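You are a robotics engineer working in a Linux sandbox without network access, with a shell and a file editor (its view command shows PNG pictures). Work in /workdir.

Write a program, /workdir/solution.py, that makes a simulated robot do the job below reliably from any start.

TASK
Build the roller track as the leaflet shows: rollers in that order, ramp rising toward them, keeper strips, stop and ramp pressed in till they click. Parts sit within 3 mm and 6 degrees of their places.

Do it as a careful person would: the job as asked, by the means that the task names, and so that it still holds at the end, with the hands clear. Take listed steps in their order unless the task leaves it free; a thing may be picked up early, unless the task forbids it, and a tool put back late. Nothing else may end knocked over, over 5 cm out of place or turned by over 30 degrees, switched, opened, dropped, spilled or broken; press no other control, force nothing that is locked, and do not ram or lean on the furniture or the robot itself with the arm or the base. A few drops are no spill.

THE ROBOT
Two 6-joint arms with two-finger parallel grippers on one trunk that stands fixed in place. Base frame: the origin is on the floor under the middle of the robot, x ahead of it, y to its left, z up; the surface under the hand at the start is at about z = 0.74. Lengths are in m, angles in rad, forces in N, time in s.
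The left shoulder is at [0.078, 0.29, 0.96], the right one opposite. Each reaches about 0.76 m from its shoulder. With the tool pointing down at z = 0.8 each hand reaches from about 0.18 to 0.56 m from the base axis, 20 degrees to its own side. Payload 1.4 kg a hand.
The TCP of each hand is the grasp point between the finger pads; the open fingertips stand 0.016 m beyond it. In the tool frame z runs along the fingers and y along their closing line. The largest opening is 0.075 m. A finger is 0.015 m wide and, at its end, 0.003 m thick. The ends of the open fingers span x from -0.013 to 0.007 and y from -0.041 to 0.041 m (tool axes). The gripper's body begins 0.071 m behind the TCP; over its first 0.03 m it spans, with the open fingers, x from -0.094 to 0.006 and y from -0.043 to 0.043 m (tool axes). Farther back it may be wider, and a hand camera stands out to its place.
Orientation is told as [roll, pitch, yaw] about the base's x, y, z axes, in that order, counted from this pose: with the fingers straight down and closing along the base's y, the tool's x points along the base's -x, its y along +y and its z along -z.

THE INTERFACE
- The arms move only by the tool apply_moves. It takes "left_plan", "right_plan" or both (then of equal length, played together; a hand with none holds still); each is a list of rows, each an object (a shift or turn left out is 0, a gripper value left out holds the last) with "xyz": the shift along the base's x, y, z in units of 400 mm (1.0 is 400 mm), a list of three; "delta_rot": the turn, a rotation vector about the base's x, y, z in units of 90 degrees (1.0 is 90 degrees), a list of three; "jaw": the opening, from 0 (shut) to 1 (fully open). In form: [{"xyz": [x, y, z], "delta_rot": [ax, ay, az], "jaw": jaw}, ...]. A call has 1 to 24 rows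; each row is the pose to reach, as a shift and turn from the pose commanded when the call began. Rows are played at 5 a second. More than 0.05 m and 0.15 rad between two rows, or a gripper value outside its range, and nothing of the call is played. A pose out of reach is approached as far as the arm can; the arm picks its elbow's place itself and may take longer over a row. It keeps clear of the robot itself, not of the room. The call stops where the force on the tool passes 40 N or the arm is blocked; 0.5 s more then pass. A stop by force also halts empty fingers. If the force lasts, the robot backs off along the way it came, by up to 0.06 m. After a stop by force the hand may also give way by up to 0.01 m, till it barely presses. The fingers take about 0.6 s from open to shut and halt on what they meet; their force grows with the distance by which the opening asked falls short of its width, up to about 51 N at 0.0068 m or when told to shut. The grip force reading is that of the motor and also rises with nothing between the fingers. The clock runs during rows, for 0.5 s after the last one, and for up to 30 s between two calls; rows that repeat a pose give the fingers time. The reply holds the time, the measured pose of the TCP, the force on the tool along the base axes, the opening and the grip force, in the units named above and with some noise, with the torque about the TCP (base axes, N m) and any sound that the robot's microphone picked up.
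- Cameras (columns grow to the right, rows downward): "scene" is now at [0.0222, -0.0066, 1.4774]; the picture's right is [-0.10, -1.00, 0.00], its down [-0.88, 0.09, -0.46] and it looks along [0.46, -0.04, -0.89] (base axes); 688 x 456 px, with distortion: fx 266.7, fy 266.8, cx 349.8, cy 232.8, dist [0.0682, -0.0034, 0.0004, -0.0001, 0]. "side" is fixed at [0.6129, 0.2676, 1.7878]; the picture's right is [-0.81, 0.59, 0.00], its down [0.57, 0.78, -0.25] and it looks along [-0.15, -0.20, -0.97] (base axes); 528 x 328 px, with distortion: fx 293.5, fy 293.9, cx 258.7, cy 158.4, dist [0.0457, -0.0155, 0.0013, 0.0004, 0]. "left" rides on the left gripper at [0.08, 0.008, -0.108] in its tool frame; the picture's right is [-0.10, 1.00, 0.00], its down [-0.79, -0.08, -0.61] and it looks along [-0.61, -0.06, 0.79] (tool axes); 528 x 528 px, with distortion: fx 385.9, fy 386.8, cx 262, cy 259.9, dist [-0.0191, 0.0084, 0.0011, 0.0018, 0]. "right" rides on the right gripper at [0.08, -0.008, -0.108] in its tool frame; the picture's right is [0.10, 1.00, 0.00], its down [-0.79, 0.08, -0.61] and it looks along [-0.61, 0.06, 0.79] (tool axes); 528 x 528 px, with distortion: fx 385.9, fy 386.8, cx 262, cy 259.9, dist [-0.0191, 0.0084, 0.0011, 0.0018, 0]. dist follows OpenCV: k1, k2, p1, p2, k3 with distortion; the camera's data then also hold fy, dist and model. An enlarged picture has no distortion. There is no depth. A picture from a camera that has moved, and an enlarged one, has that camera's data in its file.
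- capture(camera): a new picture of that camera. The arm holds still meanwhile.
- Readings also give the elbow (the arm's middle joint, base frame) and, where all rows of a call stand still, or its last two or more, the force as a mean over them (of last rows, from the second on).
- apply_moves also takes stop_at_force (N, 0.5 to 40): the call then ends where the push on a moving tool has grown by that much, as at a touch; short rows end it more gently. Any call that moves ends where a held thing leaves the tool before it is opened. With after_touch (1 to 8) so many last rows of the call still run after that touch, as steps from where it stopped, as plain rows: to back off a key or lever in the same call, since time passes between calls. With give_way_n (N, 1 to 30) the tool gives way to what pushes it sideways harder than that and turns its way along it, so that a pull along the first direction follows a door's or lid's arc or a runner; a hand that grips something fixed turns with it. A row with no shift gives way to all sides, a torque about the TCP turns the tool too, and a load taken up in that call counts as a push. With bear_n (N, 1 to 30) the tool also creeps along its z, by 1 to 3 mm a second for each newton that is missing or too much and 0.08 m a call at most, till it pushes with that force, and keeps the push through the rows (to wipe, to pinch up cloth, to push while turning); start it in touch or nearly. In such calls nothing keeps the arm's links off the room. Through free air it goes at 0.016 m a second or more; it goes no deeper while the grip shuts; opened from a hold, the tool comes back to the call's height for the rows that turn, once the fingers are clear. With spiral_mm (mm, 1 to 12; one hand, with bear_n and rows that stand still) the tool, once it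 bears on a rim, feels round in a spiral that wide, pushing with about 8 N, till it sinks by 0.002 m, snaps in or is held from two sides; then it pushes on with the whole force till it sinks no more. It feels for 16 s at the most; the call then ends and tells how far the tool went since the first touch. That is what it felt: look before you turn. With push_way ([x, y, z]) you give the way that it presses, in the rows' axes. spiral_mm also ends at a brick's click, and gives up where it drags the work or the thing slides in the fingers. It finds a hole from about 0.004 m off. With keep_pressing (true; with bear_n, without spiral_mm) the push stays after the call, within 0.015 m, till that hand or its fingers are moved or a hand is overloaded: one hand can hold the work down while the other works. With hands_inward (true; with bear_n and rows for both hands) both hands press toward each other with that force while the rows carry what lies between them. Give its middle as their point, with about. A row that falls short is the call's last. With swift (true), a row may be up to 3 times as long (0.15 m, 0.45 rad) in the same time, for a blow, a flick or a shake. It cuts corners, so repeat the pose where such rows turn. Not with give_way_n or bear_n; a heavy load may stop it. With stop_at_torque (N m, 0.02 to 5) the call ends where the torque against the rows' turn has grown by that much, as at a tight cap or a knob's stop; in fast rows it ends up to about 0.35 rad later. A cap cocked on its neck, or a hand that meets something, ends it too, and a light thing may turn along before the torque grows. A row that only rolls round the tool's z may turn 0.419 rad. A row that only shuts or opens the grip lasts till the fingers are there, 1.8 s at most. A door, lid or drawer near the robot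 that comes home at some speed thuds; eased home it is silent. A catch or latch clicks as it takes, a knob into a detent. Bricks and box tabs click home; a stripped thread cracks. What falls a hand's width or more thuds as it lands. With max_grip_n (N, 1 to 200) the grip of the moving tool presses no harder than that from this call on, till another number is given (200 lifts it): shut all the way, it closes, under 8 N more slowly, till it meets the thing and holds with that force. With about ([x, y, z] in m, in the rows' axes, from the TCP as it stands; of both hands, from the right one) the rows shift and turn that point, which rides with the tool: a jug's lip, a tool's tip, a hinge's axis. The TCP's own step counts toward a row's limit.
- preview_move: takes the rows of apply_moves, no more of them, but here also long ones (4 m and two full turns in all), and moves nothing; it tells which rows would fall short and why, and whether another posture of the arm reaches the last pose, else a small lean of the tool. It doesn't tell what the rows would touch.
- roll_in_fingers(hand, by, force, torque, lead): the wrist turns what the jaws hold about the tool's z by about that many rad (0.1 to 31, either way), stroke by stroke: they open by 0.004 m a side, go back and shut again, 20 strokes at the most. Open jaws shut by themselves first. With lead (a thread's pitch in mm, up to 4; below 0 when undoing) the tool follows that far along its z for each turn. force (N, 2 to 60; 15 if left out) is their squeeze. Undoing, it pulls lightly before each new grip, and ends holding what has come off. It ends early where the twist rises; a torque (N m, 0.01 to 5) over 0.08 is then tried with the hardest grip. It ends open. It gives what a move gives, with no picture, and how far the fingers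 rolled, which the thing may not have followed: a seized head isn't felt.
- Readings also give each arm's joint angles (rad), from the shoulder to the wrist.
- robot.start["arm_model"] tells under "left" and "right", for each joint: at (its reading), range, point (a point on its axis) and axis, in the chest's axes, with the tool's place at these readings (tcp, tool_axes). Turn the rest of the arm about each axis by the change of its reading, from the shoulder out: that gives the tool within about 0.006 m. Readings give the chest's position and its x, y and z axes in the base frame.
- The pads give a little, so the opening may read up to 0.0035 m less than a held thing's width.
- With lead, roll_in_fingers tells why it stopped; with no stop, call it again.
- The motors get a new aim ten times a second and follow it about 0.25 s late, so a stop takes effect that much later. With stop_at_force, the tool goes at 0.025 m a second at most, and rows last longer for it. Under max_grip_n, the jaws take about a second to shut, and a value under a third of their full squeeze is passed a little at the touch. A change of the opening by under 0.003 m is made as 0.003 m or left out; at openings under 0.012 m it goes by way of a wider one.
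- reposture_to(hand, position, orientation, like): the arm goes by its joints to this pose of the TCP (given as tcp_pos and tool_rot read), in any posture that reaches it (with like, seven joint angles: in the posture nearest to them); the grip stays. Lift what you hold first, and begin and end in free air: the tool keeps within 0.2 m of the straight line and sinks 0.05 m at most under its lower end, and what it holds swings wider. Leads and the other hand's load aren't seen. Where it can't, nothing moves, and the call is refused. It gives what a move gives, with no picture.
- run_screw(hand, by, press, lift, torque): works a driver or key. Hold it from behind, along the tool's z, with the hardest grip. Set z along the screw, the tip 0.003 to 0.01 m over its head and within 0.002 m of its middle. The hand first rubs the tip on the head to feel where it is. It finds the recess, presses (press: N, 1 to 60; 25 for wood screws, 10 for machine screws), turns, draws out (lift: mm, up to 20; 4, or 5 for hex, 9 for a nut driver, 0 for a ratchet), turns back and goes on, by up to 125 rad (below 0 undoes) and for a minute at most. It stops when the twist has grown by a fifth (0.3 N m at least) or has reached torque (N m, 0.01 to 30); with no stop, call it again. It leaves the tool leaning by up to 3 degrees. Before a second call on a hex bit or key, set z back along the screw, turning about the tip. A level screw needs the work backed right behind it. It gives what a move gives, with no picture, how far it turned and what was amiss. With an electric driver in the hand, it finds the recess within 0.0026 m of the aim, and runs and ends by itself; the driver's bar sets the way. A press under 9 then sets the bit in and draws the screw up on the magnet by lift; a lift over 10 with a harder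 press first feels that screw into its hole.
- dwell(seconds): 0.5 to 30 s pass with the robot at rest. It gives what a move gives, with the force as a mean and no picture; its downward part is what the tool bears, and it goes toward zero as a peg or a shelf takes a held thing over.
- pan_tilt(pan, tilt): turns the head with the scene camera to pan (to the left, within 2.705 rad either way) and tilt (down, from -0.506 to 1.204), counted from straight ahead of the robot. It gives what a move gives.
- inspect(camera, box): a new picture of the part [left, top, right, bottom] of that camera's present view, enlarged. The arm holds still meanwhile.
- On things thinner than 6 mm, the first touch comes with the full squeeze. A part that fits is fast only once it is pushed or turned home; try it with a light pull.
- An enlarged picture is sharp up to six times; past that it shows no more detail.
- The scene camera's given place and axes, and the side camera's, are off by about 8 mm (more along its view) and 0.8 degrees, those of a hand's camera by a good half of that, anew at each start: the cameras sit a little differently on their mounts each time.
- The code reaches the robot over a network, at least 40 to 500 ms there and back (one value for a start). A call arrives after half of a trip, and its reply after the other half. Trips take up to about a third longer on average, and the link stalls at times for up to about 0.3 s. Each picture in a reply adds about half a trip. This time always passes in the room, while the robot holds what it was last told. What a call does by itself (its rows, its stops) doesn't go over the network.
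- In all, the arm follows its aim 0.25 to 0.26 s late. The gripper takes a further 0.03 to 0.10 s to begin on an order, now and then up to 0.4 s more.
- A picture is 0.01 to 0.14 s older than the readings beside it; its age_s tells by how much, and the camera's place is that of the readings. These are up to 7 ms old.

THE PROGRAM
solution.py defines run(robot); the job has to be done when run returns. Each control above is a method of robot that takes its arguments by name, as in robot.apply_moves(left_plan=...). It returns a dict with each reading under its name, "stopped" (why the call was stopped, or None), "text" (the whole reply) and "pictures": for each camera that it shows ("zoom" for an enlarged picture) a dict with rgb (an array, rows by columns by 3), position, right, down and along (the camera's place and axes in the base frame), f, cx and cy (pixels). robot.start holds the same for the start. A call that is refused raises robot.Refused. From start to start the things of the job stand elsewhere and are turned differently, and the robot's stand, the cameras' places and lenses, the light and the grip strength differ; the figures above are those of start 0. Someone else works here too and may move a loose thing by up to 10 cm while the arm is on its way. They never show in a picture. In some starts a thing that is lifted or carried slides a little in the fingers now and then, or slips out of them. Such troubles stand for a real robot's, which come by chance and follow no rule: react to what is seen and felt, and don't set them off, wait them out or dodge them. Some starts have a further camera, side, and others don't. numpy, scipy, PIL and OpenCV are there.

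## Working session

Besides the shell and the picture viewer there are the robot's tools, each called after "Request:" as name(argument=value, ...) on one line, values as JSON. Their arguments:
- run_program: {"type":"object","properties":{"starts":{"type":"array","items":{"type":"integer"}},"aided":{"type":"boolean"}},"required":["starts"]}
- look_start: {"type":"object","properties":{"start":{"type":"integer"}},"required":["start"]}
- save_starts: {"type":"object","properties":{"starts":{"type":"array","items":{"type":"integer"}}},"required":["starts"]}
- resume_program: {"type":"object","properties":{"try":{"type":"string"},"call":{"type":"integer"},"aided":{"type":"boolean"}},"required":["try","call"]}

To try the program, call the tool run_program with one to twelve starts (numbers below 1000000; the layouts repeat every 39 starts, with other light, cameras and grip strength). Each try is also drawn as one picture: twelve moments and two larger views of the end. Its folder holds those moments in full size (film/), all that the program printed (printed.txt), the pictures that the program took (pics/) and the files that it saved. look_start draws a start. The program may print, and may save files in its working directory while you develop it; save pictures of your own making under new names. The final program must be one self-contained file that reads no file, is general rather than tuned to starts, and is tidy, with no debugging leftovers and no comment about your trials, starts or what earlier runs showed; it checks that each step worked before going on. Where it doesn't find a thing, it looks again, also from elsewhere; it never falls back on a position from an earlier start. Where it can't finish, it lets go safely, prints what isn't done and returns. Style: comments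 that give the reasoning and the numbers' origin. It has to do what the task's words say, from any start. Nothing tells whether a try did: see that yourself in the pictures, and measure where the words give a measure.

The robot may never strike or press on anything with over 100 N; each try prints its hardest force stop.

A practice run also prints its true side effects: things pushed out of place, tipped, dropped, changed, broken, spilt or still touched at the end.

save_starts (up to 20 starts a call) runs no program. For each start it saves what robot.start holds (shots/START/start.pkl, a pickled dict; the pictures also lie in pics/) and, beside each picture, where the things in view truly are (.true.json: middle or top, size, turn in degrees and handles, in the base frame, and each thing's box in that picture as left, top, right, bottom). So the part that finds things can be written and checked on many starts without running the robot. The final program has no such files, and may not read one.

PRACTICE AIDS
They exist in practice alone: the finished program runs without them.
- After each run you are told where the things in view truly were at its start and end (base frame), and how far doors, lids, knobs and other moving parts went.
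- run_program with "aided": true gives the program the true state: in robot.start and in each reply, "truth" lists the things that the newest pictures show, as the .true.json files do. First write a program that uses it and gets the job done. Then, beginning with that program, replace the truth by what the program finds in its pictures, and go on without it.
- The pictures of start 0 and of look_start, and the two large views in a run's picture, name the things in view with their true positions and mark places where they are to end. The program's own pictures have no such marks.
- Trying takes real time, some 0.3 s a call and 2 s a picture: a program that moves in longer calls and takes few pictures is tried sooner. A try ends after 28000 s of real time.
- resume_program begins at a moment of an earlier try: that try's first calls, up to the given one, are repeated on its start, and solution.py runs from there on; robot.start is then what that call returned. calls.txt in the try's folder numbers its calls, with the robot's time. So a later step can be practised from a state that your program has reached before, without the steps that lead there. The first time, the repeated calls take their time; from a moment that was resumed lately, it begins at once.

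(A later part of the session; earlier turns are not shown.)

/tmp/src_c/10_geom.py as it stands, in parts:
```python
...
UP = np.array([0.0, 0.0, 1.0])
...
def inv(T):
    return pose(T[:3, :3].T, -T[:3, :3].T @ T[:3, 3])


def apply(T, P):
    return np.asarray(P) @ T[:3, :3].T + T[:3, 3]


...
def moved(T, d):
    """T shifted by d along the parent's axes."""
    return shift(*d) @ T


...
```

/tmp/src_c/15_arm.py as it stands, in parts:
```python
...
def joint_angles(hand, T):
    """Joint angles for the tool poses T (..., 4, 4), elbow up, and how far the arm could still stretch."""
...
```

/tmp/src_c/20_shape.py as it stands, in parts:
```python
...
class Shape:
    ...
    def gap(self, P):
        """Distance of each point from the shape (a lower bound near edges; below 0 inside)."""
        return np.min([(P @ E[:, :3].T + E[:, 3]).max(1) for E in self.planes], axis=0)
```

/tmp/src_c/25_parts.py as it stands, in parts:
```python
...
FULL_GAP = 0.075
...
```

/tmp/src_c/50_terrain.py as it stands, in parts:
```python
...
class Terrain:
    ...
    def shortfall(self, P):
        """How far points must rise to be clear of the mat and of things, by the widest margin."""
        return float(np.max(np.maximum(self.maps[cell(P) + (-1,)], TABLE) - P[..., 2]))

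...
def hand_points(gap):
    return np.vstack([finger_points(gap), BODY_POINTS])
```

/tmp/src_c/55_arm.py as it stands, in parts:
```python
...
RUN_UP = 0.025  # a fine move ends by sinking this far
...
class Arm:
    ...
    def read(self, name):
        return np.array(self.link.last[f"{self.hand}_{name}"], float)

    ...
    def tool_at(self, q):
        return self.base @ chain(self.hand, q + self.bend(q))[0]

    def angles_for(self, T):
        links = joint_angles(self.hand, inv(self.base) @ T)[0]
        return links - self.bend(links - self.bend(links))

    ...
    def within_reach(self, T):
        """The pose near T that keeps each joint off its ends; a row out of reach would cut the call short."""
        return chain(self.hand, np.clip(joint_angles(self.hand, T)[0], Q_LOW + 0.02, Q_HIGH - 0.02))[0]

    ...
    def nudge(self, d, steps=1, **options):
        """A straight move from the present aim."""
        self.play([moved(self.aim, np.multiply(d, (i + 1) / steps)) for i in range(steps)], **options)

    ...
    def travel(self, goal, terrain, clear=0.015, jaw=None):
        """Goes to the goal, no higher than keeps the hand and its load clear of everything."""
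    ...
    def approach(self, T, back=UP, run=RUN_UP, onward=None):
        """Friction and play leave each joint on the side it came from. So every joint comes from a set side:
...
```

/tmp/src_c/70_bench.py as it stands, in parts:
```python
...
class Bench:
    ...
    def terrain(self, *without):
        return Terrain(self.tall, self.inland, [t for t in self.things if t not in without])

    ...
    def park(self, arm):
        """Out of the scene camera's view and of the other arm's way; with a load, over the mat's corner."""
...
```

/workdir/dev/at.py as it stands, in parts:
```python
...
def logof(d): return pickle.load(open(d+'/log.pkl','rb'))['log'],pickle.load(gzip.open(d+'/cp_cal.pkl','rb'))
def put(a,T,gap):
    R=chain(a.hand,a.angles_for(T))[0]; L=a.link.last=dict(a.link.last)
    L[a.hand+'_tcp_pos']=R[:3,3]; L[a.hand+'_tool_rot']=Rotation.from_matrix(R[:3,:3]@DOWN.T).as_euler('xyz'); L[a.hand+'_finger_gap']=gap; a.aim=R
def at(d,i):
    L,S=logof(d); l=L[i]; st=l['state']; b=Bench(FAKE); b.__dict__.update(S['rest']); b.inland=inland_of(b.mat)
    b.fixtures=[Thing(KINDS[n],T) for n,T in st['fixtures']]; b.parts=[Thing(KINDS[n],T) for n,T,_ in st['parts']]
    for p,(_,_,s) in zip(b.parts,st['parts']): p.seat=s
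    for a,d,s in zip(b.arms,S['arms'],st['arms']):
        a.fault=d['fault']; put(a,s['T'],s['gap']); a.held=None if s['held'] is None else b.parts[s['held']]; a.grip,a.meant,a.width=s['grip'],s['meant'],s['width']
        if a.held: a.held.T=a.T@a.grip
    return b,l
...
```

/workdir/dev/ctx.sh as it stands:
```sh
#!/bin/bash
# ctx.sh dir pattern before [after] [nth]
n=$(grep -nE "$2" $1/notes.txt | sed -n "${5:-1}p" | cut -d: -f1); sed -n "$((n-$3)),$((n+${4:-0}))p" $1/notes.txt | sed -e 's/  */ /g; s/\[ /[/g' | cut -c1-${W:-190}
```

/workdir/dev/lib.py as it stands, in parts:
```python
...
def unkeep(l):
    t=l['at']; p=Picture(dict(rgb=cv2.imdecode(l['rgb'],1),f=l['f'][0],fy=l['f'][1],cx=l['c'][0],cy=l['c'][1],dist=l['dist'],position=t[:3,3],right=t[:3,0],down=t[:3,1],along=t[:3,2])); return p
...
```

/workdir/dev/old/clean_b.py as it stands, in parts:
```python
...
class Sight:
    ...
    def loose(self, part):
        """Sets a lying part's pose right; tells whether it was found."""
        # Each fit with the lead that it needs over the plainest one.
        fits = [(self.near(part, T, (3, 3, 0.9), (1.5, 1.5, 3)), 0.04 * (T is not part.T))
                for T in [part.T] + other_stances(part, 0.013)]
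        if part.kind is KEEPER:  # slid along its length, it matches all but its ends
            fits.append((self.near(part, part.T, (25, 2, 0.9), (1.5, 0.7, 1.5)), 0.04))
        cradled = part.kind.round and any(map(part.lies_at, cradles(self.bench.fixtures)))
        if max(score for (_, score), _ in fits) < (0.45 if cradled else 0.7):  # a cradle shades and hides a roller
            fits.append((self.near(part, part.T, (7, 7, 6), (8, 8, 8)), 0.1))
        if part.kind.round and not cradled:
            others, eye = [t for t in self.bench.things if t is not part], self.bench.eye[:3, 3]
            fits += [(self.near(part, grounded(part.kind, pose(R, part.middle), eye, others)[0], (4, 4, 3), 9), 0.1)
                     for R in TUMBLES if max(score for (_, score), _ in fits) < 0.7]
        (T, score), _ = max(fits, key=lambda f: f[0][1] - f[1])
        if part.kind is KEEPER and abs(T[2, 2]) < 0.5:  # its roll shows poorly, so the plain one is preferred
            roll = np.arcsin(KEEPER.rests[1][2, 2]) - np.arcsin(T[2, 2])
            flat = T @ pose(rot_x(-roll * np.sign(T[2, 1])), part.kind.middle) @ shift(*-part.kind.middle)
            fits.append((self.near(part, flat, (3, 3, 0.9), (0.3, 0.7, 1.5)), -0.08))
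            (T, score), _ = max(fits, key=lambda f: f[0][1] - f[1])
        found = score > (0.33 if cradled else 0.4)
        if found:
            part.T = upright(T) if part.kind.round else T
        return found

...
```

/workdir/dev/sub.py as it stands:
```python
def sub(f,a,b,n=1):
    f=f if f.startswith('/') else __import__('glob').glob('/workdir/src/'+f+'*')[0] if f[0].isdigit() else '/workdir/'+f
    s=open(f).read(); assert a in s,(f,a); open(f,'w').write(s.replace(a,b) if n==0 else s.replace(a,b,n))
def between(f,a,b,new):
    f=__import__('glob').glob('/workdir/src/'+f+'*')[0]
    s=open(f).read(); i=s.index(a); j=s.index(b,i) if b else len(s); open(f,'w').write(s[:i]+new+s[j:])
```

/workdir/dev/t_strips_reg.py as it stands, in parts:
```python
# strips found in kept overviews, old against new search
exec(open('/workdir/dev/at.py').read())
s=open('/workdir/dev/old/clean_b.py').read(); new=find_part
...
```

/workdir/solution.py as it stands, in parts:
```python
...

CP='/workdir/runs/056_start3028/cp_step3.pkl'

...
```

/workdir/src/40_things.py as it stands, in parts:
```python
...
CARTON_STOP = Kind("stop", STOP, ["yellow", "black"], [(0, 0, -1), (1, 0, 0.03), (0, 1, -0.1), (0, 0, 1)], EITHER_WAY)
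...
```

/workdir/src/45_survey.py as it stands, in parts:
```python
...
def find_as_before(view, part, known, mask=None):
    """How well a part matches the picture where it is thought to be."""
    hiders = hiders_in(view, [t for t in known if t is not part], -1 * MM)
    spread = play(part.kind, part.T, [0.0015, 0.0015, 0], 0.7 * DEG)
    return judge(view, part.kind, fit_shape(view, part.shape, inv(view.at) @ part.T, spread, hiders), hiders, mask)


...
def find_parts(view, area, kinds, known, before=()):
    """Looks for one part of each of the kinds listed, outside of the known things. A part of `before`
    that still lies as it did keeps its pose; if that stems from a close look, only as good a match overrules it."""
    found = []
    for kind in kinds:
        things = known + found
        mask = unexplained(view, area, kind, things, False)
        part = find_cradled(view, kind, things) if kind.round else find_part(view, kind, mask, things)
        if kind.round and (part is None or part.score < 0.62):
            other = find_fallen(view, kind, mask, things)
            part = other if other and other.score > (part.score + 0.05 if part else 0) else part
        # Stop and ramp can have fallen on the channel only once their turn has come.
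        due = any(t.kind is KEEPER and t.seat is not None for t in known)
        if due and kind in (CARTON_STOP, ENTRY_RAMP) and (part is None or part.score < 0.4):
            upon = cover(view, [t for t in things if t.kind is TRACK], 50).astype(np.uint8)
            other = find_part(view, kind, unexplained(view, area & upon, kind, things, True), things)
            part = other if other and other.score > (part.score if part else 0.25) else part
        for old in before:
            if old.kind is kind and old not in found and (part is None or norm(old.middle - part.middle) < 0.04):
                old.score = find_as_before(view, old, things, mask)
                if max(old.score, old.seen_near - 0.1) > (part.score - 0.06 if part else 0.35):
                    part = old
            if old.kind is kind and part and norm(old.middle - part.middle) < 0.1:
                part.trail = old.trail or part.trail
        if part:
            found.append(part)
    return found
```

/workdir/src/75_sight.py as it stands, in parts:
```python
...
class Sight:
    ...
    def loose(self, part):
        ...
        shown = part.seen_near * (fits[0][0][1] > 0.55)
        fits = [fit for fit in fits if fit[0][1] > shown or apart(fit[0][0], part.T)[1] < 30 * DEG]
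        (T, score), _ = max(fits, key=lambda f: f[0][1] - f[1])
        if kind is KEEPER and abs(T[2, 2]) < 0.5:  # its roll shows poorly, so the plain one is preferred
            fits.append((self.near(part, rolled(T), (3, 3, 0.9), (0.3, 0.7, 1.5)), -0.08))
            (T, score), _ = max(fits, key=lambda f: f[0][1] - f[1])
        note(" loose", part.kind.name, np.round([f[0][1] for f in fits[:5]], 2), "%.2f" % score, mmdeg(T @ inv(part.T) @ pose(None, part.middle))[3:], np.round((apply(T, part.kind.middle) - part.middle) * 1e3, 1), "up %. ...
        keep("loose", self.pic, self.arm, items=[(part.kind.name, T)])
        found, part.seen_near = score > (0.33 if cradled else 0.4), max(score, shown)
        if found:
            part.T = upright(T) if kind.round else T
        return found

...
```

```bash
cd /workdir; sed -e 's/  */ /g; s/\[ /[/g' runs/057_start3028/notes.txt | sed -e 's/review \[.*(.sto/review ...(sto/' | cut -c1-200 | head -90
```

```text
pick ramp left cost 16.0 [0.222 0.137 0.755] w43 tip[2 0 32] dir[0.87 0. 0.5 ] lean0
 settle left 0 [1.4 -0.8 0.3] 0.41
 loose ramp [0.59 0.76 0.78 0.72 0.42] 0.86 [-82.1 156.2 0.2] [8.9 4.8 -2.7] up 4.0
 #0 loose call 595
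TROUBLE no way to take the ramp
 channel again [0.66 0.69 0.52 0.52] [-0.5 -14. 0. 0. 0. 3.4]
 review ...(sto*', 0.85), ('ram+', 0.83)]
 #1 view call 607
 drag depth 0 34 3.2
drag ramp left [0.22 0.14 0.786] [-0.33 -0.09 -0.94] [0.071 -0.071 0. ]
 settle left 1 [0.5 -0.3 1.1] 0.12
 loose ramp [0.63 0.82 0.8 0.87 0.55] 0.87 [-82.9 157. -1.2] [7.4 4.1 1.1] up 2.8
 #2 loose call 613
TROUBLE the ramp lies otherwise than it seemed
 channel again [0.69 0.69 0.52 0.53] [0. -0. 0. 0. 0. 0.]
 review ...(sto*', 0.85), ('ram+', 0.84)]
 #3 view call 626
 drag depth 0 34 3.2
drag ramp left [0.221 0.137 0.787] [-0.33 -0.09 -0.94] [0.071 -0.071 0. ]
 settle left 1 [-0.4 -0.6 -0.4] 0.28
 loose ramp [0.68 0.75 0.72 0.89 0.69] 0.89 [83.7 -159.2 -0.8] [7.8 4. -1. ] up 0.2
 #4 loose call 632
TROUBLE the ramp lies otherwise than it seemed
 channel again [0.69 0.68 0.51 0.53] [0. -0. 0. 0. -0. -0.]
 review ...(sto*', 0.85), ('ram', 0.77)]
 #5 view call 645
 drag depth 0 33 3.4
drag ramp left [0.232 0.143 0.784] [-0.33 -0.1 -0.94] [0.071 -0.071 0. ]
 settle left 1 [0.7 0.1 -0.3] 0.31
 loose ramp [0.78] 0.78 [-0.4 0.1 0.1] [-1. -0.7 1.2] up 0.0
 #6 loose call 651
 pulled [2. -2. 0.] [-0.3 2.8 8. ] [11. -11. 0.]
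 pulled [10. -12. 0.] [-2.2 3. 6.4] [16. -14. 0.]
 pulled [23. -25. 0.] [-2.3 2.4 5.5] [18. -15. 0.]
 pulled [36. -36. 0.] [-2.6 2.3 5.2] [18. -15. 0.]
 pulled [45. -44. 0.] [-2.7 2.9 4.8] [17. -15. 0.]
 pulled [54. -53. 0.] [-3.1 3.2 5.8] [16. -14. 0.]
 pulled [63. -62. -0.] [-2.9 3.3 4.6] [15. -14. 0.]
 pulled [73. -73. 0.] [-2.1 2.6 3.9] [14. -12. 0.]
 channel again [0.69 0.69 0.52 0.52] [0. -0. 0. 0. 0. -0.]
 review ...(sto*', 0.85), ('ram+', 0.73)]
 #7 view call 672
pick ramp left cost 9.2 [0.292 0.064 0.755] w43 tip[6 0 20] dir[0.97 0. 0.26] lean0
 settle left 0 [1.5 -1.2 0.2] 0.12
 loose ramp [0.64 0.46 0.33 0.9 0.5 ] 0.90 [87.2 -157.4 3.3] [7.4 2. -0.5] up 1.4
 #8 loose call 678
pick ramp left cost 8.1 [0.299 0.066 0.755] w43 tip[-6 0 16] dir[-0.97 0. -0.26] lean0
 settle left 0 [0.1 -1.5 -0.6] 0.29
 loose ramp [0.9] 0.90 [0.7 -1.6 0.2] [0.4 0.7 0.2] up 3.2
 #9 loose call 682
 settle left 0 [0.2 0.2 1.3] 0.25
 down [-0.3 -0.1 -1.4] [-0.2 -0.9 0.4] open 63
 gap 42.5 of 43.2 force 51
 held 0.75 gap 42.5 [-0.1 0.1 -1.1 0.1 0. 0. ]
 #10 held call 688
next air cost 8.1 [0.323 0.006 0.841]
to right w29 tip[0 0 21] dir[0. 0. -1.] lean0
 settle left 0 [0.5 -0.9 2.2] 0.50
 held 0.82 gap 42.5 [-0.3 0. 0.5 -0.1 -1. 0. ]
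 #11 held call 694
 settle right 0 [1.3 0.7 1.7] 0.43
 held 0.91 gap 42.5 [-0.9 -0.3 0.8 -0.2 -0.6 -0. ]
 #12 held call 700
 offered 0.89 [-2.2 0.6 -0.2 2.2 -0.7 0.3]
 #13 offered call 701
 settle right 2 [0.4 -0.1 0.8] 0.01
 in [-0.3 0.1 0.1]
 gap 28.4 of 29.2 force 50
 held 0.69 gap 28.4 [1. -0.4 -1.2 -0.1 1.3 0.1]
 #14 held call 713
next goal cost 0.9 [0.398 -0.193 0.753]
 settle right 0 [0.1 -0.1 0.9] 0.21
 held 0.76 gap 28.4 [-0.3 0. 0.6 -0.4 -0.5 -0.2]
 #15 held call 718
 channel 0.74 [0. 0.7 -0.4 -0.1 0.1 0.1]
 sink 13 [-0. 0.4 13.1] [-0.6 0.1 0.8]
 sink 6 [-0.1 0.4 5.9] [-0.4 -0.1 0.8]
 sink -1 [-0. 0.2 -1.2] [1.2 -0.7 0.5]
inserted 1 0
 channel 0.70 [0.3 -0.1 0.4 -0.1 0.3 0.1]
 sits ramp [0.84 0.5 0.71 0.56 0.62 0.6 ] [-0.8 1.5 1.7 0.8 1.7 -0.6]
 #16 sits call 725
SEATED ramp t 1774 [([0.382, -0.203, 0.765], -85.0, 0)] [([0.362, 0.018, 0.756], -85.0, 0)]
press ramp right 0.0 [0. 0. -1.]
 settle right 0 [0.7 0.2 -1.2] 0.32
 channel 0.73 [-0.4 0.2 -0.1 0. -0. 0. ]
 settle right 0 [0.2 -0.4 0.2] 0.20
 touch [0.1 1.7 -0.4] [0.6 0.9 4.9]
 >> 732 apply_moves heard: snap
 press 11 [-0.7 1.7 -3. ] [-1.1 0.4 14.6]
```

View /workdir/runs/057_start3028/film.png

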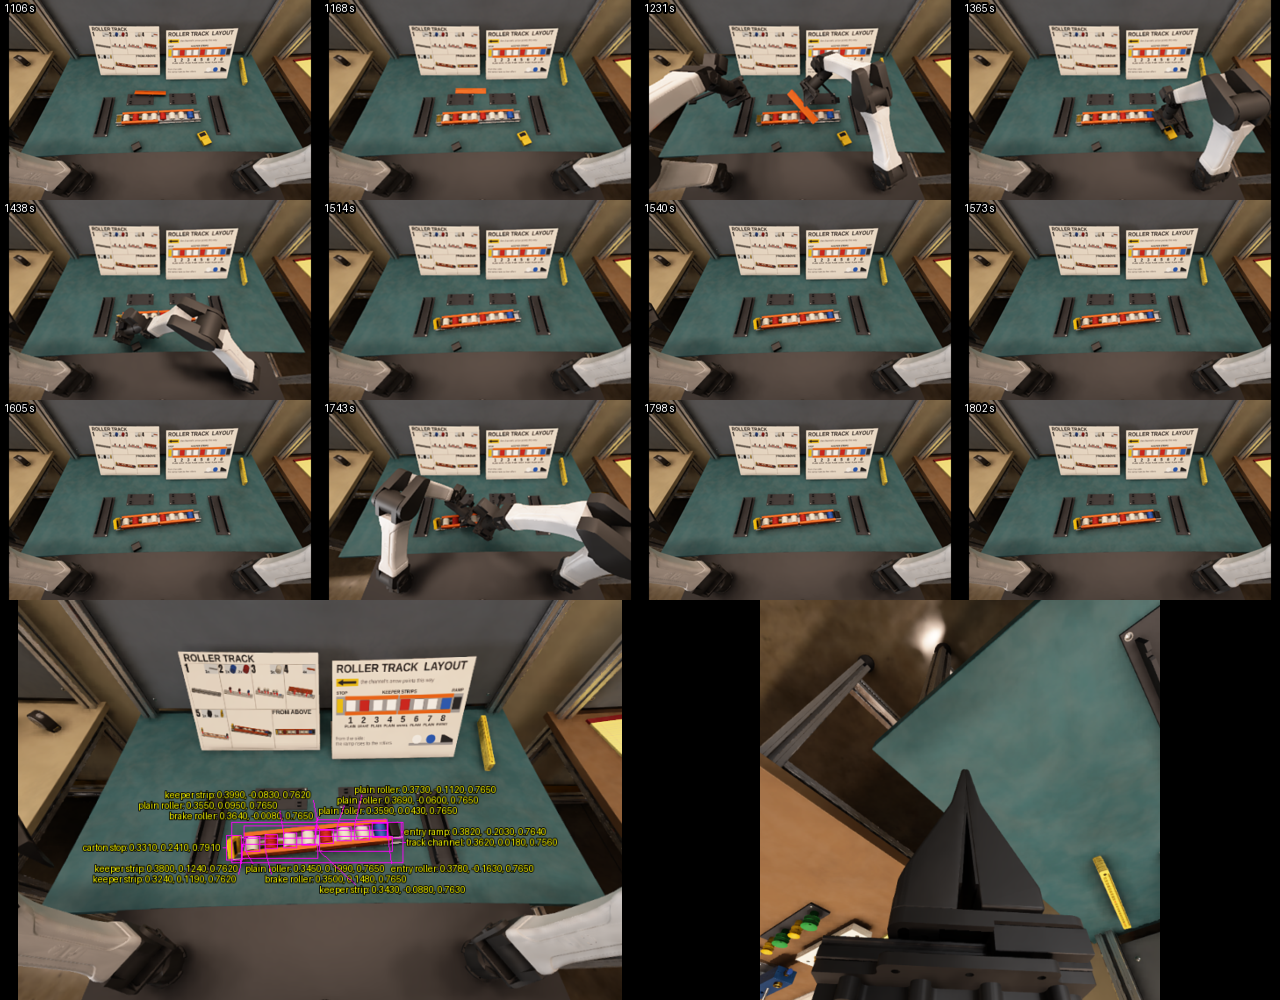

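```bash
cd /workdir; cp runs/055_start3028/cp_cal.pkl runs/057_start3028/; cat > /tmp/t1.py <<'E'
exec(open('/workdir/dev/at.py').read())
d='runs/057_start3028'
L,S=logof(d)
for i in (0,1,2):
    print(i,[(t['name'],t['centre'],t['yaw'],t['tilt']) for t in L[i]['truth'] if 'stop' in t['name'] or 'channel' in t['name']])
b,l=at(d,0); a=b.arms[0]; print(a.T,a.q,a.gap)
stop=[p for p in b.parts if p.kind is CARTON_STOP][0]; print(stop.T)
ter=b.terrain()
def rep(T,gap):
    P=apply(T,hand_points(gap)); g=stop.shape.gap(apply(inv(stop.T),P)); k=g.argmin()
    return np.round(T[:3,3],3),np.round(T[:3,2],2),'gap %.0f'%(g.min()*1e3),np.round(hand_points(gap)[k]*1e3),'short %.0f'%(ter.shortfall(P)*1e3)
print(rep(a.T,a.gap))
def play(aims,jaw=None,**o):
    print('play',len(aims))
    for T in aims: print('  ',*rep(a.tool_at(joint_angles(a.hand,a.within_reach(T))[0]),a.gap))
    put(a,a.tool_at(joint_angles(a.hand,aims[-1])[0]),a.gap)
a.play=play
a.nudge(0.05*UP,6); b.park(a)
E
python3 /tmp/t1.py; sed -n 808,822p runs/057_start3028/calls.txt; ls runs/057_start3028/film
```

```text
0 [('track channel', [0.362, 0.018, 0.756], -85.0, 0), ('carton stop', [0.331, 0.241, 0.791], -85.0, 39)]
1 [('track channel', [0.362, 0.018, 0.756], -85.0, 0), ('carton stop', [0.331, 0.241, 0.791], -85.0, 39)]
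2 [('track channel', [0.362, 0.018, 0.756], -85.0, 0), ('carton stop', [0.331, 0.241, 0.791], -85.0, 39)]
[[-0.7632 -0.468  -0.4456  0.2171]
 [-0.4134  0.8836 -0.2199  0.1361]
 [ 0.4967  0.0164 -0.8678  0.8033]
 [ 0.      0.      0.      1.    ]] [0.4647 0.5006 2.2122 0.7731 1.2141 0.917 ] 0.0749
[[ 0.047   0.9989  0.      0.3775]
 [-0.9989  0.047   0.      0.2529]
 [ 0.      0.      1.      0.743 ]
 [ 0.      0.      0.      1.    ]]
(array([0.217, 0.136, 0.803]), array([-0.45, -0.22, -0.87]), 'gap 36', array([-95.,  22., -88.]), 'short -16')
play 6
   [0.217 0.136 0.812] [-0.45 -0.22 -0.87] gap 36 [-95.  22. -88.] short -24
   [0.217 0.136 0.82 ] [-0.45 -0.22 -0.87] gap 36 [-95.  22. -88.] short -32
   [0.217 0.136 0.828] [-0.45 -0.22 -0.87] gap 38 [-95.  11. -79.] short -41
   [0.216 0.136 0.836] [-0.45 -0.22 -0.87] gap 40 [-95.  11. -70.] short -49
   [0.216 0.136 0.845] [-0.45 -0.22 -0.87] gap 44 [-95.  11. -61.] short -57
   [0.216 0.136 0.853] [-0.45 -0.22 -0.87] gap 46 [-95.  11. -61.] short -65
play 2
   [0.216 0.136 0.868] [-0.45 -0.22 -0.87] gap 60 [-95.  40. -60.] short -80
   [0.216 0.136 0.868] [-0.45 -0.22 -0.87] gap 60 [-95.  40. -60.] short -80
play 20
   [0.231 0.152 0.875] [-0.41 -0.24 -0.88] gap 58 [-95.  60. -48.] short -84
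   [0.245 0.17  0.882] [-0.37 -0.26 -0.89] gap 67 [-95.  60. -48.] short -96
   [0.258 0.188 0.89 ] [-0.33 -0.27 -0.91] gap 73 [-24. -38.  -4.] short -87
   [0.268 0.208 0.897] [-0.29 -0.27 -0.92] gap 70 [ -7. -37.  16.] short -99
   [0.277 0.229 0.905] [-0.25 -0.27 -0.93] gap 79 [ -7. -37.  16.] short -102
   [0.284 0.252 0.913] [-0.21 -0.27 -0.94] gap 81 [-11.  38.  11.] short -106
   [0.289 0.274 0.921] [-0.17 -0.26 -0.95] gap 86 [-7. 40. 16.] short -113
   [0.292 0.298 0.929] [-0.14 -0.25 -0.96] gap 93 [-7. 40. 16.] short -159
   [0.293 0.321 0.937] [-0.11 -0.23 -0.97] gap 102 [-7. 40. 16.] short -160
   [0.292 0.345 0.945] [-0.08 -0.22 -0.97] gap 113 [ 4. 37. 16.] short -162
   [0.288 0.369 0.954] [-0.05 -0.19 -0.98] gap 129 [ -7. -37.  16.] short -192
   [0.282 0.393 0.963] [-0.03 -0.17 -0.98] gap 137 [ -7. -37.  16.] short -179
   [0.274 0.417 0.972] [-0.02 -0.14 -0.99] gap 146 [ -7. -37.  16.] short -210
   [0.264 0.439 0.981] [-0.   -0.12 -0.99] gap 155 [ -7. -39.  16.] short -221
   [0.251 0.461 0.99 ] [ 0.   -0.09 -1.  ] gap 168 [  6. -41.  12.] short -231
   [0.236 0.482 1.   ] [ 0.01 -0.06 -1.  ] gap 189 [  6. -41.   6.] short -242
   [0.219 0.502 1.   ] [ 0.01 -0.03 -1.  ] gap 208 [  7. -46. -18.] short -243
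   [0.2  0.52 1.  ] [-0. -0. -1.] gap 222 [  8. -52. -34.] short -244
   [0.2  0.52 1.  ] [-0. -0. -1.] gap 222 [  8. -52. -34.] short -244
   [0.2  0.52 1.  ] [-0. -0. -1.] gap 222 [  8. -52. -34.] short -244
808 1514.0 s dwell
809 1520.7 s apply_moves
810 1525.3 s apply_moves
811 1528.0 s apply_moves
812 1528.2 s capture
813 1532.4 s apply_moves
814 1534.3 s apply_moves
815 1535.4 s apply_moves
816 1540.1 s apply_moves
817 1540.3 s capture
818 1540.6 s inspect
819 1540.8 s inspect
820 1541.1 s inspect
821 1541.4 s inspect
822 1541.6 s inspect
00_1106s.png
01_1168s.png
02_1231s.png
03_1365s.png
04_1438s.png
05_1514s.png
06_1540s.png
07_1573s.png
08_1605s.png
09_1743s.png
10_1798s.png
11_1802s.png
```

```bash
cd /workdir; cat > /tmp/t1.py <<'E'
exec(open('/workdir/dev/at.py').read())
d='runs/057_start3028'
L,S=logof(d)
b,l=at(d,0); a=b.arms[0]; goal=a.T
S3=pickle.load(gzip.open('runs/056_start3028/cp_step3.pkl','rb'))
print({k:v for k,v in S3['arms'][0].items() if k in('aim','adrift','lag','shunned')})
put(a,a.tool_at(joint_angles('left',S3['arms'][0]['aim'])[0]),0.0)
stop=[p for p in b.parts if p.kind is CARTON_STOP][0]
ter=b.terrain()
def rep(T,gap):
    P=apply(T,hand_points(gap)); g=stop.shape.gap(apply(inv(stop.T),P)); k=g.argmin()
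    return np.round(T[:3,3],3),np.round(T[:3,2],2),'gap %.0f'%(g.min()*1e3),np.round(hand_points(gap)[k]*1e3),'short %.0f'%(ter.shortfall(P)*1e3),np.round(a.angles_for(T),2)
def play(aims,jaw=None,**o):
    print('play',len(aims))
    for T in aims: print('  ',*rep(a.tool_at(joint_angles(a.hand,a.within_reach(T))[0]),FULL_GAP))
    put(a,a.tool_at(joint_angles(a.hand,aims[-1])[0]),a.gap)
a.play=play
a.travel(moved(goal,RUN_UP*UP),ter,jaw=FULL_GAP); a.approach(goal)
E
python3 /tmp/t1.py; sed -n 808,813p runs/056_start3028/calls.txt; grep -n "press stop" -A12 runs/056_start3028/notes.txt | cut -c1-150
```

```text
{'aim': array([[-0.682 , -0.73  , -0.0448,  0.1905],
       [-0.7313,  0.681 ,  0.0378,  0.5188],
       [ 0.003 ,  0.0586, -0.9983,  0.9993],
       [ 0.    ,  0.    ,  0.    ,  1.    ]]), 'lag': array([0.0052, 0.012 , 0.0096, 0.0087, 0.0075, 0.007 ]), 'shunned': [], 'adrift': False}
play 2
   [0.2  0.52 1.  ] [-0. -0. -1.] gap 222 [  8. -52. -34.] short -244 [-0.97  0.09  1.65  1.39  1.63 -0.15]
   [0.2  0.52 1.  ] [-0. -0. -1.] gap 222 [  8. -52. -34.] short -244 [-0.97  0.09  1.65  1.39  1.63 -0.15]
play 20
   [0.219 0.502 1.   ] [ 0.01 -0.03 -1.  ] gap 208 [  7. -46. -18.] short -243 [-0.89  0.1   1.65  1.41  1.61 -0.09]
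   [0.236 0.482 1.   ] [ 0.01 -0.06 -1.  ] gap 189 [  6. -41.   6.] short -242 [-0.81  0.1   1.66  1.42  1.58 -0.03]
   [0.251 0.462 0.989] [ 0.   -0.09 -1.  ] gap 169 [  6. -41.  12.] short -230 [-0.73  0.1   1.7   1.39  1.56  0.03]
   [0.264 0.44  0.978] [-0.   -0.12 -0.99] gap 152 [ -5. -40.  16.] short -218 [-0.65  0.1   1.75  1.36  1.54  0.09]
   [0.274 0.417 0.967] [-0.02 -0.14 -0.99] gap 142 [ -7. -38.  16.] short -206 [-0.57  0.11  1.8   1.33  1.51  0.15]
   [0.283 0.394 0.957] [-0.03 -0.17 -0.99] gap 132 [ -7. -38.  16.] short -174 [-0.49  0.11  1.84  1.3   1.49  0.21]
   [0.289 0.37  0.947] [-0.05 -0.19 -0.98] gap 122 [ -7. -38.  16.] short -185 [-0.41  0.12  1.88  1.27  1.47  0.26]
   [0.292 0.346 0.937] [-0.08 -0.22 -0.97] gap 111 [ 6. 38. 16.] short -154 [-0.33  0.13  1.91  1.24  1.44  0.32]
   [0.294 0.322 0.927] [-0.11 -0.23 -0.97] gap 93 [-5. 38. 16.] short -150 [-0.25  0.15  1.95  1.21  1.42  0.38]
   [0.293 0.298 0.918] [-0.14 -0.25 -0.96] gap 83 [-7. 40. 16.] short -147 [-0.17  0.16  1.98  1.18  1.4   0.44]
   [0.29  0.275 0.908] [-0.17 -0.26 -0.95] gap 76 [-9. 38. 13.] short -101 [-0.09  0.18  2.01  1.15  1.38  0.5 ]
   [0.285 0.252 0.899] [-0.21 -0.27 -0.94] gap 73 [ -7. -38.  16.] short -93 [-0.01  0.2   2.04  1.12  1.35  0.56]
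   [0.278 0.23  0.89 ] [-0.25 -0.27 -0.93] gap 64 [ -7. -38.  16.] short -87 [0.07 0.23 2.07 1.09 1.33 0.62]
   [0.269 0.209 0.881] [-0.28 -0.27 -0.92] gap 59 [-13. -38.   8.] short -83 [0.14 0.25 2.09 1.06 1.31 0.68]
   [0.259 0.189 0.872] [-0.33 -0.27 -0.91] gap 59 [-95.  60. -48.] short -69 [0.22 0.28 2.12 1.03 1.28 0.74]
   [0.246 0.17  0.863] [-0.37 -0.26 -0.89] gap 48 [-95.  60. -48.] short -78 [0.3  0.31 2.14 1.   1.26 0.8 ]
   [0.232 0.152 0.854] [-0.41 -0.24 -0.88] gap 45 [-95.  40. -54.] short -63 [0.38 0.34 2.16 0.97 1.24 0.86]
   [0.217 0.136 0.846] [-0.45 -0.22 -0.87] gap 43 [-95.  11. -61.] short -58 [0.46 0.38 2.17 0.94 1.21 0.92]
   [0.217 0.136 0.846] [-0.45 -0.22 -0.87] gap 43 [-95.  11. -61.] short -58 [0.46 0.38 2.17 0.94 1.21 0.92]
   [0.217 0.136 0.828] [-0.45 -0.22 -0.87] gap 38 [-95.  11. -79.] short -41 [0.46 0.42 2.19 0.87 1.21 0.92]
play 10
   [0.213 0.138 0.824] [-0.46 -0.21 -0.87] gap 39 [-95.  11. -79.] short -40 [0.47 0.44 2.2  0.86 1.22 0.92]
   [0.221 0.135 0.828] [-0.44 -0.25 -0.86] gap 36 [-95.  22. -79.] short -36 [0.45 0.44 2.18 0.86 1.19 0.9 ]
   [0.221 0.135 0.828] [-0.44 -0.25 -0.86] gap 36 [-95.  22. -79.] short -36 [0.45 0.44 2.18 0.86 1.19 0.9 ]
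   [0.217 0.136 0.826] [-0.45 -0.23 -0.86] gap 38 [-95.  11. -79.] short -38 [0.46 0.44 2.19 0.86 1.21 0.91]
   [0.213 0.138 0.824] [-0.46 -0.21 -0.87] gap 39 [-95.  11. -79.] short -40 [0.47 0.44 2.2  0.86 1.22 0.92]
   [0.213 0.138 0.818] [-0.46 -0.21 -0.87] gap 35 [-95.  11. -88.] short -34 [0.47 0.45 2.21 0.84 1.22 0.92]
   [0.213 0.138 0.812] [-0.46 -0.21 -0.87] gap 35 [-95.  11. -88.] short -28 [0.47 0.47 2.21 0.81 1.22 0.92]
   [0.213 0.138 0.805] [-0.46 -0.21 -0.87] gap 35 [-95.  11. -88.] short -22 [0.47 0.49 2.22 0.79 1.22 0.92]
   [0.213 0.138 0.799] [-0.46 -0.21 -0.87] gap 35 [-95.  11. -88.] short -15 [0.47 0.51 2.22 0.77 1.22 0.92]
   [0.213 0.138 0.799] [-0.46 -0.21 -0.87] gap 35 [-95.  11. -88.] short -15 [0.47 0.51 2.22 0.77 1.22 0.92]
808 1514.3 s dwell
809 1521.1 s apply_moves
810 1525.8 s apply_moves
811 1528.5 s apply_moves
812 1528.7 s capture
813 1531.5 s apply_moves
146:press stop left 0.0 [ 0.  0. -1.]
147-  settle left 0 [ 1.5 -0.  -1.1] 0.17
148- channel 0.64 [ 0.1  0.3 -0.5  0.6 -0.2  0.1]
149-  settle left 0 [-0.8 -0.3  0.8] 0.21
150-   touch [ 0.2 -0.8  1.1] [0.8 0.4 7.6]
151-   press 11 [-0.7 -0.8  0.5] [ 1.7  0.7 12.7]
152-   >> 578 apply_moves heard: snap
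153-   press 18 [-0.4  0.2 -1.4] [ 1.7  1.  20.8]
154-pressed True 1.1 [([0.367, 0.243, 0.778], -88.0, 0)]
155- channel again [0.7  0.7  0.52 0.52] [-0.  -0.6  0.  -0.  -0.   0.2]
156- review [('blu*', 0.0), ('red*', 0.0), ('red*', 0.0), ('whi*', 0.0), ('whi*', 0.0), ('whi*', 0.0), ('whi*', 0.0), ('whi*', 0.0), ('kee*', 0.0), ('
157-   #27 view call 590
158-CHECKPOINT step3 call 591 t 1514.3
```

```bash
cd /workdir; python3 - <<'E'
import cv2,numpy as np,glob
fs=['runs/057_start3028/film/05_1514s.png','runs/057_start3028/film/06_1540s.png']
ims=[cv2.imread(f) for f in fs]; print(ims[0].shape)
h,w=ims[0].shape[:2]
out=np.hstack([cv2.resize(i[int(h*.48):int(h*.8),int(w*.28):int(w*.72)],None,fx=2.5,fy=2.5,interpolation=cv2.INTER_CUBIC) for i in ims]); cv2.imwrite('/tmp/m.png',out)
E
ls runs/056_start3028/film; diff <(head -808 runs/056_start3028/calls.txt) <(head -808 runs/057_start3028/calls.txt) | head -12; ls runs/057_start3028/pics | head
```

```text
(400, 640, 3)
00_0s.png
01_122s.png
02_314s.png
03_759s.png
04_1108s.png
05_1509s.png
06_1720s.png
07_1910s.png
08_2049s.png
09_2211s.png
10_2440s.png
11_2651s.png
669,808c669,808
< 669 1270.1 s apply_moves
< 670 1272.0 s apply_moves
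< 671 1273.1 s apply_moves
< 672 1274.4 s apply_moves
< 673 1276.3 s apply_moves
< 674 1277.6 s apply_moves
< 675 1277.7 s capture
< 676 1279.8 s apply_moves
< 677 1282.3 s apply_moves
< 678 1285.0 s apply_moves
< 679 1285.2 s capture
1006_right.json
1006_right.png
1010_right.json
1010_right.png
1018_scene.json
1018_scene.png
1019_zoom.json
1019_zoom.png
1020_zoom.json
1020_zoom.png
```

View /tmp/m.png

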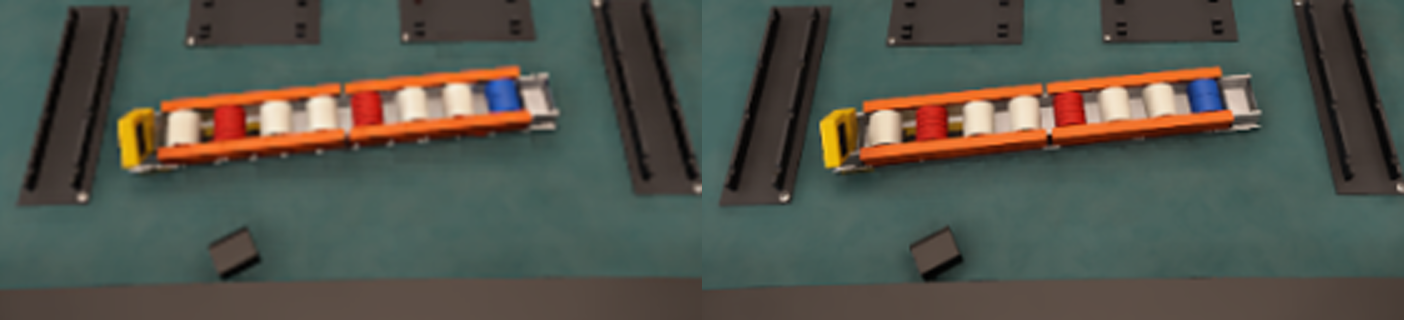

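```bash
cd /workdir; cat > /tmp/t1.py <<'E'
exec(open('/workdir/dev/at.py').read())
for d in sys.argv[1:]:
    L,S=logof(d); i=[i for i,l in enumerate(L) if l['tag']=='view'][-1]
    b,l=at(d,i); v=unkeep(l)
    print(d[-13:],[(p.kind.name[:3],round(float(find_as_before(v,p,b.things)),2)) for p in b.seated if not p.kind.round],flush=True)
E
python3 /tmp/t1.py runs/057* runs/056* runs/055* runs/054* runs/053*
```

```text
057_start3028 [('kee', 0.66), ('kee', 0.78), ('kee', 0.74), ('kee', 0.7), ('sto', 0.25), ('ram', 0.87)]
056_start3028 [('kee', 0.69), ('kee', 0.85), ('kee', 0.74), ('kee', 0.74), ('sto', 0.49), ('ram', 0.9)]
055_start3011 [('kee', 0.72), ('kee', 0.65), ('kee', 0.64), ('kee', 0.61), ('sto', 0.53), ('ram', 0.86)]
055_start3023 [('kee', 0.64), ('kee', 0.68), ('kee', 0.66), ('kee', 0.62), ('sto', 0.54), ('ram', 0.86)]
055_start3024 [('kee', 0.7), ('kee', 0.76), ('kee', 0.87), ('kee', 0.73), ('sto', 0.55), ('ram', 0.94)]
055_start3025 [('kee', 0.68), ('kee', 0.77), ('kee', 0.59), ('kee', 0.67), ('sto', 0.53), ('ram', 0.93)]
055_start3026 [('kee', 0.9), ('kee', 0.51), ('kee', 0.6), ('kee', 0.79), ('sto', 0.52), ('ram', 0.86)]
055_start3027 [('kee', 0.73), ('kee', 0.85), ('kee', 0.92), ('kee', 0.8), ('sto', 0.5), ('ram', 0.81)]
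055_start3028 [('kee', 0.7), ('kee', 0.87), ('kee', 0.76)]
055_start3029 [('kee', 0.72), ('kee', 0.83), ('kee', 0.81), ('kee', 0.63), ('sto', 0.46), ('ram', 0.89)]
055_start3030 [('kee', 0.91), ('kee', 0.91), ('kee', 0.81), ('kee', 0.91), ('sto', 0.54), ('ram', 0.9)]
055_start3031 [('kee', 0.87), ('kee', 0.81), ('kee', 0.91), ('kee', 0.76), ('sto', 0.55), ('ram', 0.86)]
054_start3011 [('kee', 0.57), ('kee', 0.6), ('kee', 0.7)]
054_start3014 [('kee', 0.8), ('kee', 0.81), ('kee', 0.79), ('kee', 0.66), ('sto', 0.54), ('ram', 0.93)]
054_start3015 [('kee', 0.75), ('kee', 0.91), ('kee', 0.89), ('kee', 0.66), ('sto', 0.53), ('ram', 0.9)]
054_start3016 [('kee', 0.73), ('kee', 0.77), ('kee', 0.78), ('kee', 0.73), ('sto', 0.55), ('ram', 0.88)]
054_start3017 [('kee', 0.79), ('kee', 0.9), ('kee', 0.73), ('kee', 0.88), ('sto', 0.63), ('ram', 0.83)]
054_start3018 [('kee', 0.73), ('kee', 0.78), ('kee', 0.85), ('kee', 0.65), ('sto', 0.7), ('ram', 0.9)]
054_start3019 [('kee', 0.67), ('kee', 0.74), ('kee', 0.62), ('kee', 0.6), ('sto', 0.53), ('ram', 0.86)]
054_start3020 [('kee', 0.81), ('kee', 0.71), ('kee', 0.84), ('kee', 0.63), ('sto', 0.66), ('ram', 0.86)]
054_start3021 [('kee', 0.74), ('kee', 0.7), ('kee', 0.71), ('kee', 0.77), ('sto', 0.42), ('ram', 0.9)]
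054_start3022 [('kee', 0.65), ('kee', 0.62), ('kee', 0.68), ('kee', 0.77), ('sto', 0.5), ('ram', 0.93)]
053_start3003 [('kee', 0.68), ('kee', 0.61), ('kee', 0.69), ('kee', 0.7), ('sto', 0.55), ('ram', 0.89)]
053_start3004 [('kee', 0.88), ('kee', 0.71), ('kee', 0.89), ('kee', 0.77), ('sto', 0.5), ('ram', 0.87)]
053_start3005 []
053_start3006 [('kee', 0.67), ('kee', 0.84), ('kee', 0.94), ('kee', 0.8), ('sto', 0.54), ('ram', 0.86)]
053_start3007 [('kee', 0.91), ('kee', 0.71), ('kee', 0.7), ('kee', 0.91), ('sto', 0.54), ('ram', 0.84)]
053_start3008 [('kee', 0.88), ('kee', 0.92), ('kee', 0.77), ('kee', 0.7), ('sto', 0.52), ('ram', 0.92)]
053_start3009 [('kee', 0.89), ('kee', 0.54), ('kee', 0.76), ('kee', 0.55), ('sto', 0.46), ('ram', 0.85)]
053_start3011 [('kee', 0.61), ('kee', 0.66), ('kee', 0.7)]
053_start3013 [('kee', 0.89), ('kee', 0.88), ('kee', 0.85), ('kee', 0.73), ('sto', 0.53), ('ram', 0.87)]
053_start3014 [('kee', 0.88), ('kee', 0.84), ('kee', 0.65)]
```

```bash
cd /workdir; cat > /tmp/e.py <<'E'
exec(open('/workdir/dev/sub.py').read())
sub('45','max(old.score, old.seen_near - 0.1)','max(old.score, old.seen_near)')
sub('75','''        found, part.seen_near = score > (0.33 if cradled else 0.4), max(score, shown)
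''','''        found = score > (0.33 if cradled else 0.4)
        part.seen_near = max(score, shown) * found
''')
E
python3 /tmp/e.py; W=200 dev/ctx.sh runs/055_start3011 "passed its limit" 22 32 | grep -v "channel again\|review"; sed -n 520,528p runs/055_start3011/calls.txt;  sed -n 548,556p runs/055_start3011/calls.txt
```

```text
 press 24 [-4.7 3.8 -9.2] [4. -0.9 27.5]
pressed True -0.2 [([0.372, -0.054, 0.762], 90.0, 0)]
 drag depth 0 38 17.3
 drag depth 1 155 6.4
drag keeper strip right [0.21 -0.353 0.765] [-0.34 -0.03 -0.94] [0. -0.07 0. ]
 settle right 1 [0.7 -0.5 -0.3] 0.26
 loose keeper strip [0.82 0.5 0.81 0.88] 0.88 [-0.7 8.7 -0.2] [0.4 -1.3 -2.2] up 7.7
 #76 loose call 501
 pulled [-3. -4. 0.] [1.2 3.5 13.9] [2. -13. 0.]
 pulled [-9. -14. 1.] [1. 3.6 8.7] [8. -20. 0.]
 pulled [-11. -32. 0.] [0. 3.1 8.5] [15. -22. 0.]
 pulled [-6. -47. 1.] [-1.5 2.4 7.1] [20. -22. 0.]
 pulled [-1. -59. 1.] [-1.7 2.6 7.6] [21. -22. 0.]
 pulled [1. -69. 0.] [-1.4 3.8 7.9] [20. -22. 0.]
 #77 view call 519
pick keeper strip right cost 10.2 [0.204 -0.338 0.745] w38 tip[20 0 19] dir[0. -1. 0.07] lean0
 settle right 0 [3.6 -0.1 0.2] 0.61
 loose keeper strip [0.91 0.34 0.91 0.91] 0.91 [-0.2 0.5 0.1] [0.3 3.3 -1.2] up 7.5
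 #78 loose call 524
 settle right 0 [0.8 0.2 0.1] 0.18
 >> 527 apply_moves stopped in row 3 (right hand): the force on the tool passed its limit at 40 N (the readings are from after the stop); the commanded pose is now the measured one
TROUBLE stopped in row 3 (right hand): the force on the tool passed its limit at 40 N (the readings are from after the stop); the commanded pose is now the measured one
 regained [0.1 0.4 0.3 -0. 0.1 -0. ]
 #79 view call 541
pick keeper strip right cost 10.2 [0.204 -0.335 0.744] w38 tip[40 0 19] dir[0. -1. 0.07] lean0
 settle right 0 [2.2 -1.1 1.4] 0.23
 loose keeper strip [0.91 0.42 0.92 0.92] 0.92 [0. 0.1 -0.1] [-0.1 -7.1 0.2] up 7.7
 #80 loose call 545
pick keeper strip right cost 9.8 [0.204 -0.342 0.744] w38 tip[0 0 19] dir[0. -1. 0.07] lean0
 settle right 0 [0.7 -0.5 0.2] 0.43
 loose keeper strip [0.94 0.51 0.93 0.91] 0.91 [0. -0. 0.1] [0.1 0.1 0.2] up 7.6
 #81 loose call 549
 settle right 1 [0.4 -0.2 -0.4] 0.30
 down [0.2 -0.6 3.2] [-2.3 -2.3 26.2] open 54
 >> 554 apply_moves stopped in row 1 (right hand): the force on the tool passed its limit at 40 N (the readings are from after the stop); the commanded pose is now the measured one
TROUBLE stopped in row 1 (right hand): the force on the tool passed its limit at 40 N (the readings are from after the stop); the commanded pose is now the measured one
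 regained [0.3 0.3 -0.2 -0. 0.1 -0. ]
 #82 view call 567
pick keeper strip right cost 10.1 [0.204 -0.342 0.745] w38 tip[20 2 19] dir[-0.26 -0.96 0.07] lean0
 settle right 0 [1.6 -1. 0.8] 0.20
 loose keeper strip [0.9 0.28 0.92 0.92] 0.92 [-0.4 -0.1 0.6] [-1.6 8.5 0.2] up 7.5
 #83 loose call 572
pick keeper strip right cost 10.3 [0.203 -0.333 0.745] w38 tip[40 0 19] dir[0. -1. 0.07] lean0
 settle right 0 [1.1 -0.9 1.5] 0.45
 loose keeper strip [0.91 0.51 0.92 0.92] 0.92 [0.3 0.1 -0.2] [-0. -7.7 -0.3] up 7.6
 #84 loose call 577
pick keeper strip right cost 10.3 [0.203 -0.341 0.744] w38 tip[40 0 19] dir[0. -1. 0.07] lean0
 settle right 0 [0.8 -0.5 -0.2] 0.18
 loose keeper strip [0.93 0.39 0.93 0.93] 0.93 [-0.1 0.1 0.1] [-0.4 0. -0.3] up 7.7
520 1021.2 s apply_moves
521 1025.9 s apply_moves
522 1026.9 s apply_moves
523 1029.7 s apply_moves
524 1029.9 s capture
525 1031.9 s apply_moves
526 1034.7 s apply_moves
527 1036.0 s apply_moves
528 1037.4 s apply_moves
548 1079.0 s apply_moves
549 1079.3 s capture
550 1081.0 s apply_moves
551 1083.8 s apply_moves
552 1086.5 s apply_moves
553 1088.3 s apply_moves
554 1089.2 s apply_moves
555 1090.8 s apply_moves
556 1092.8 s apply_moves
```

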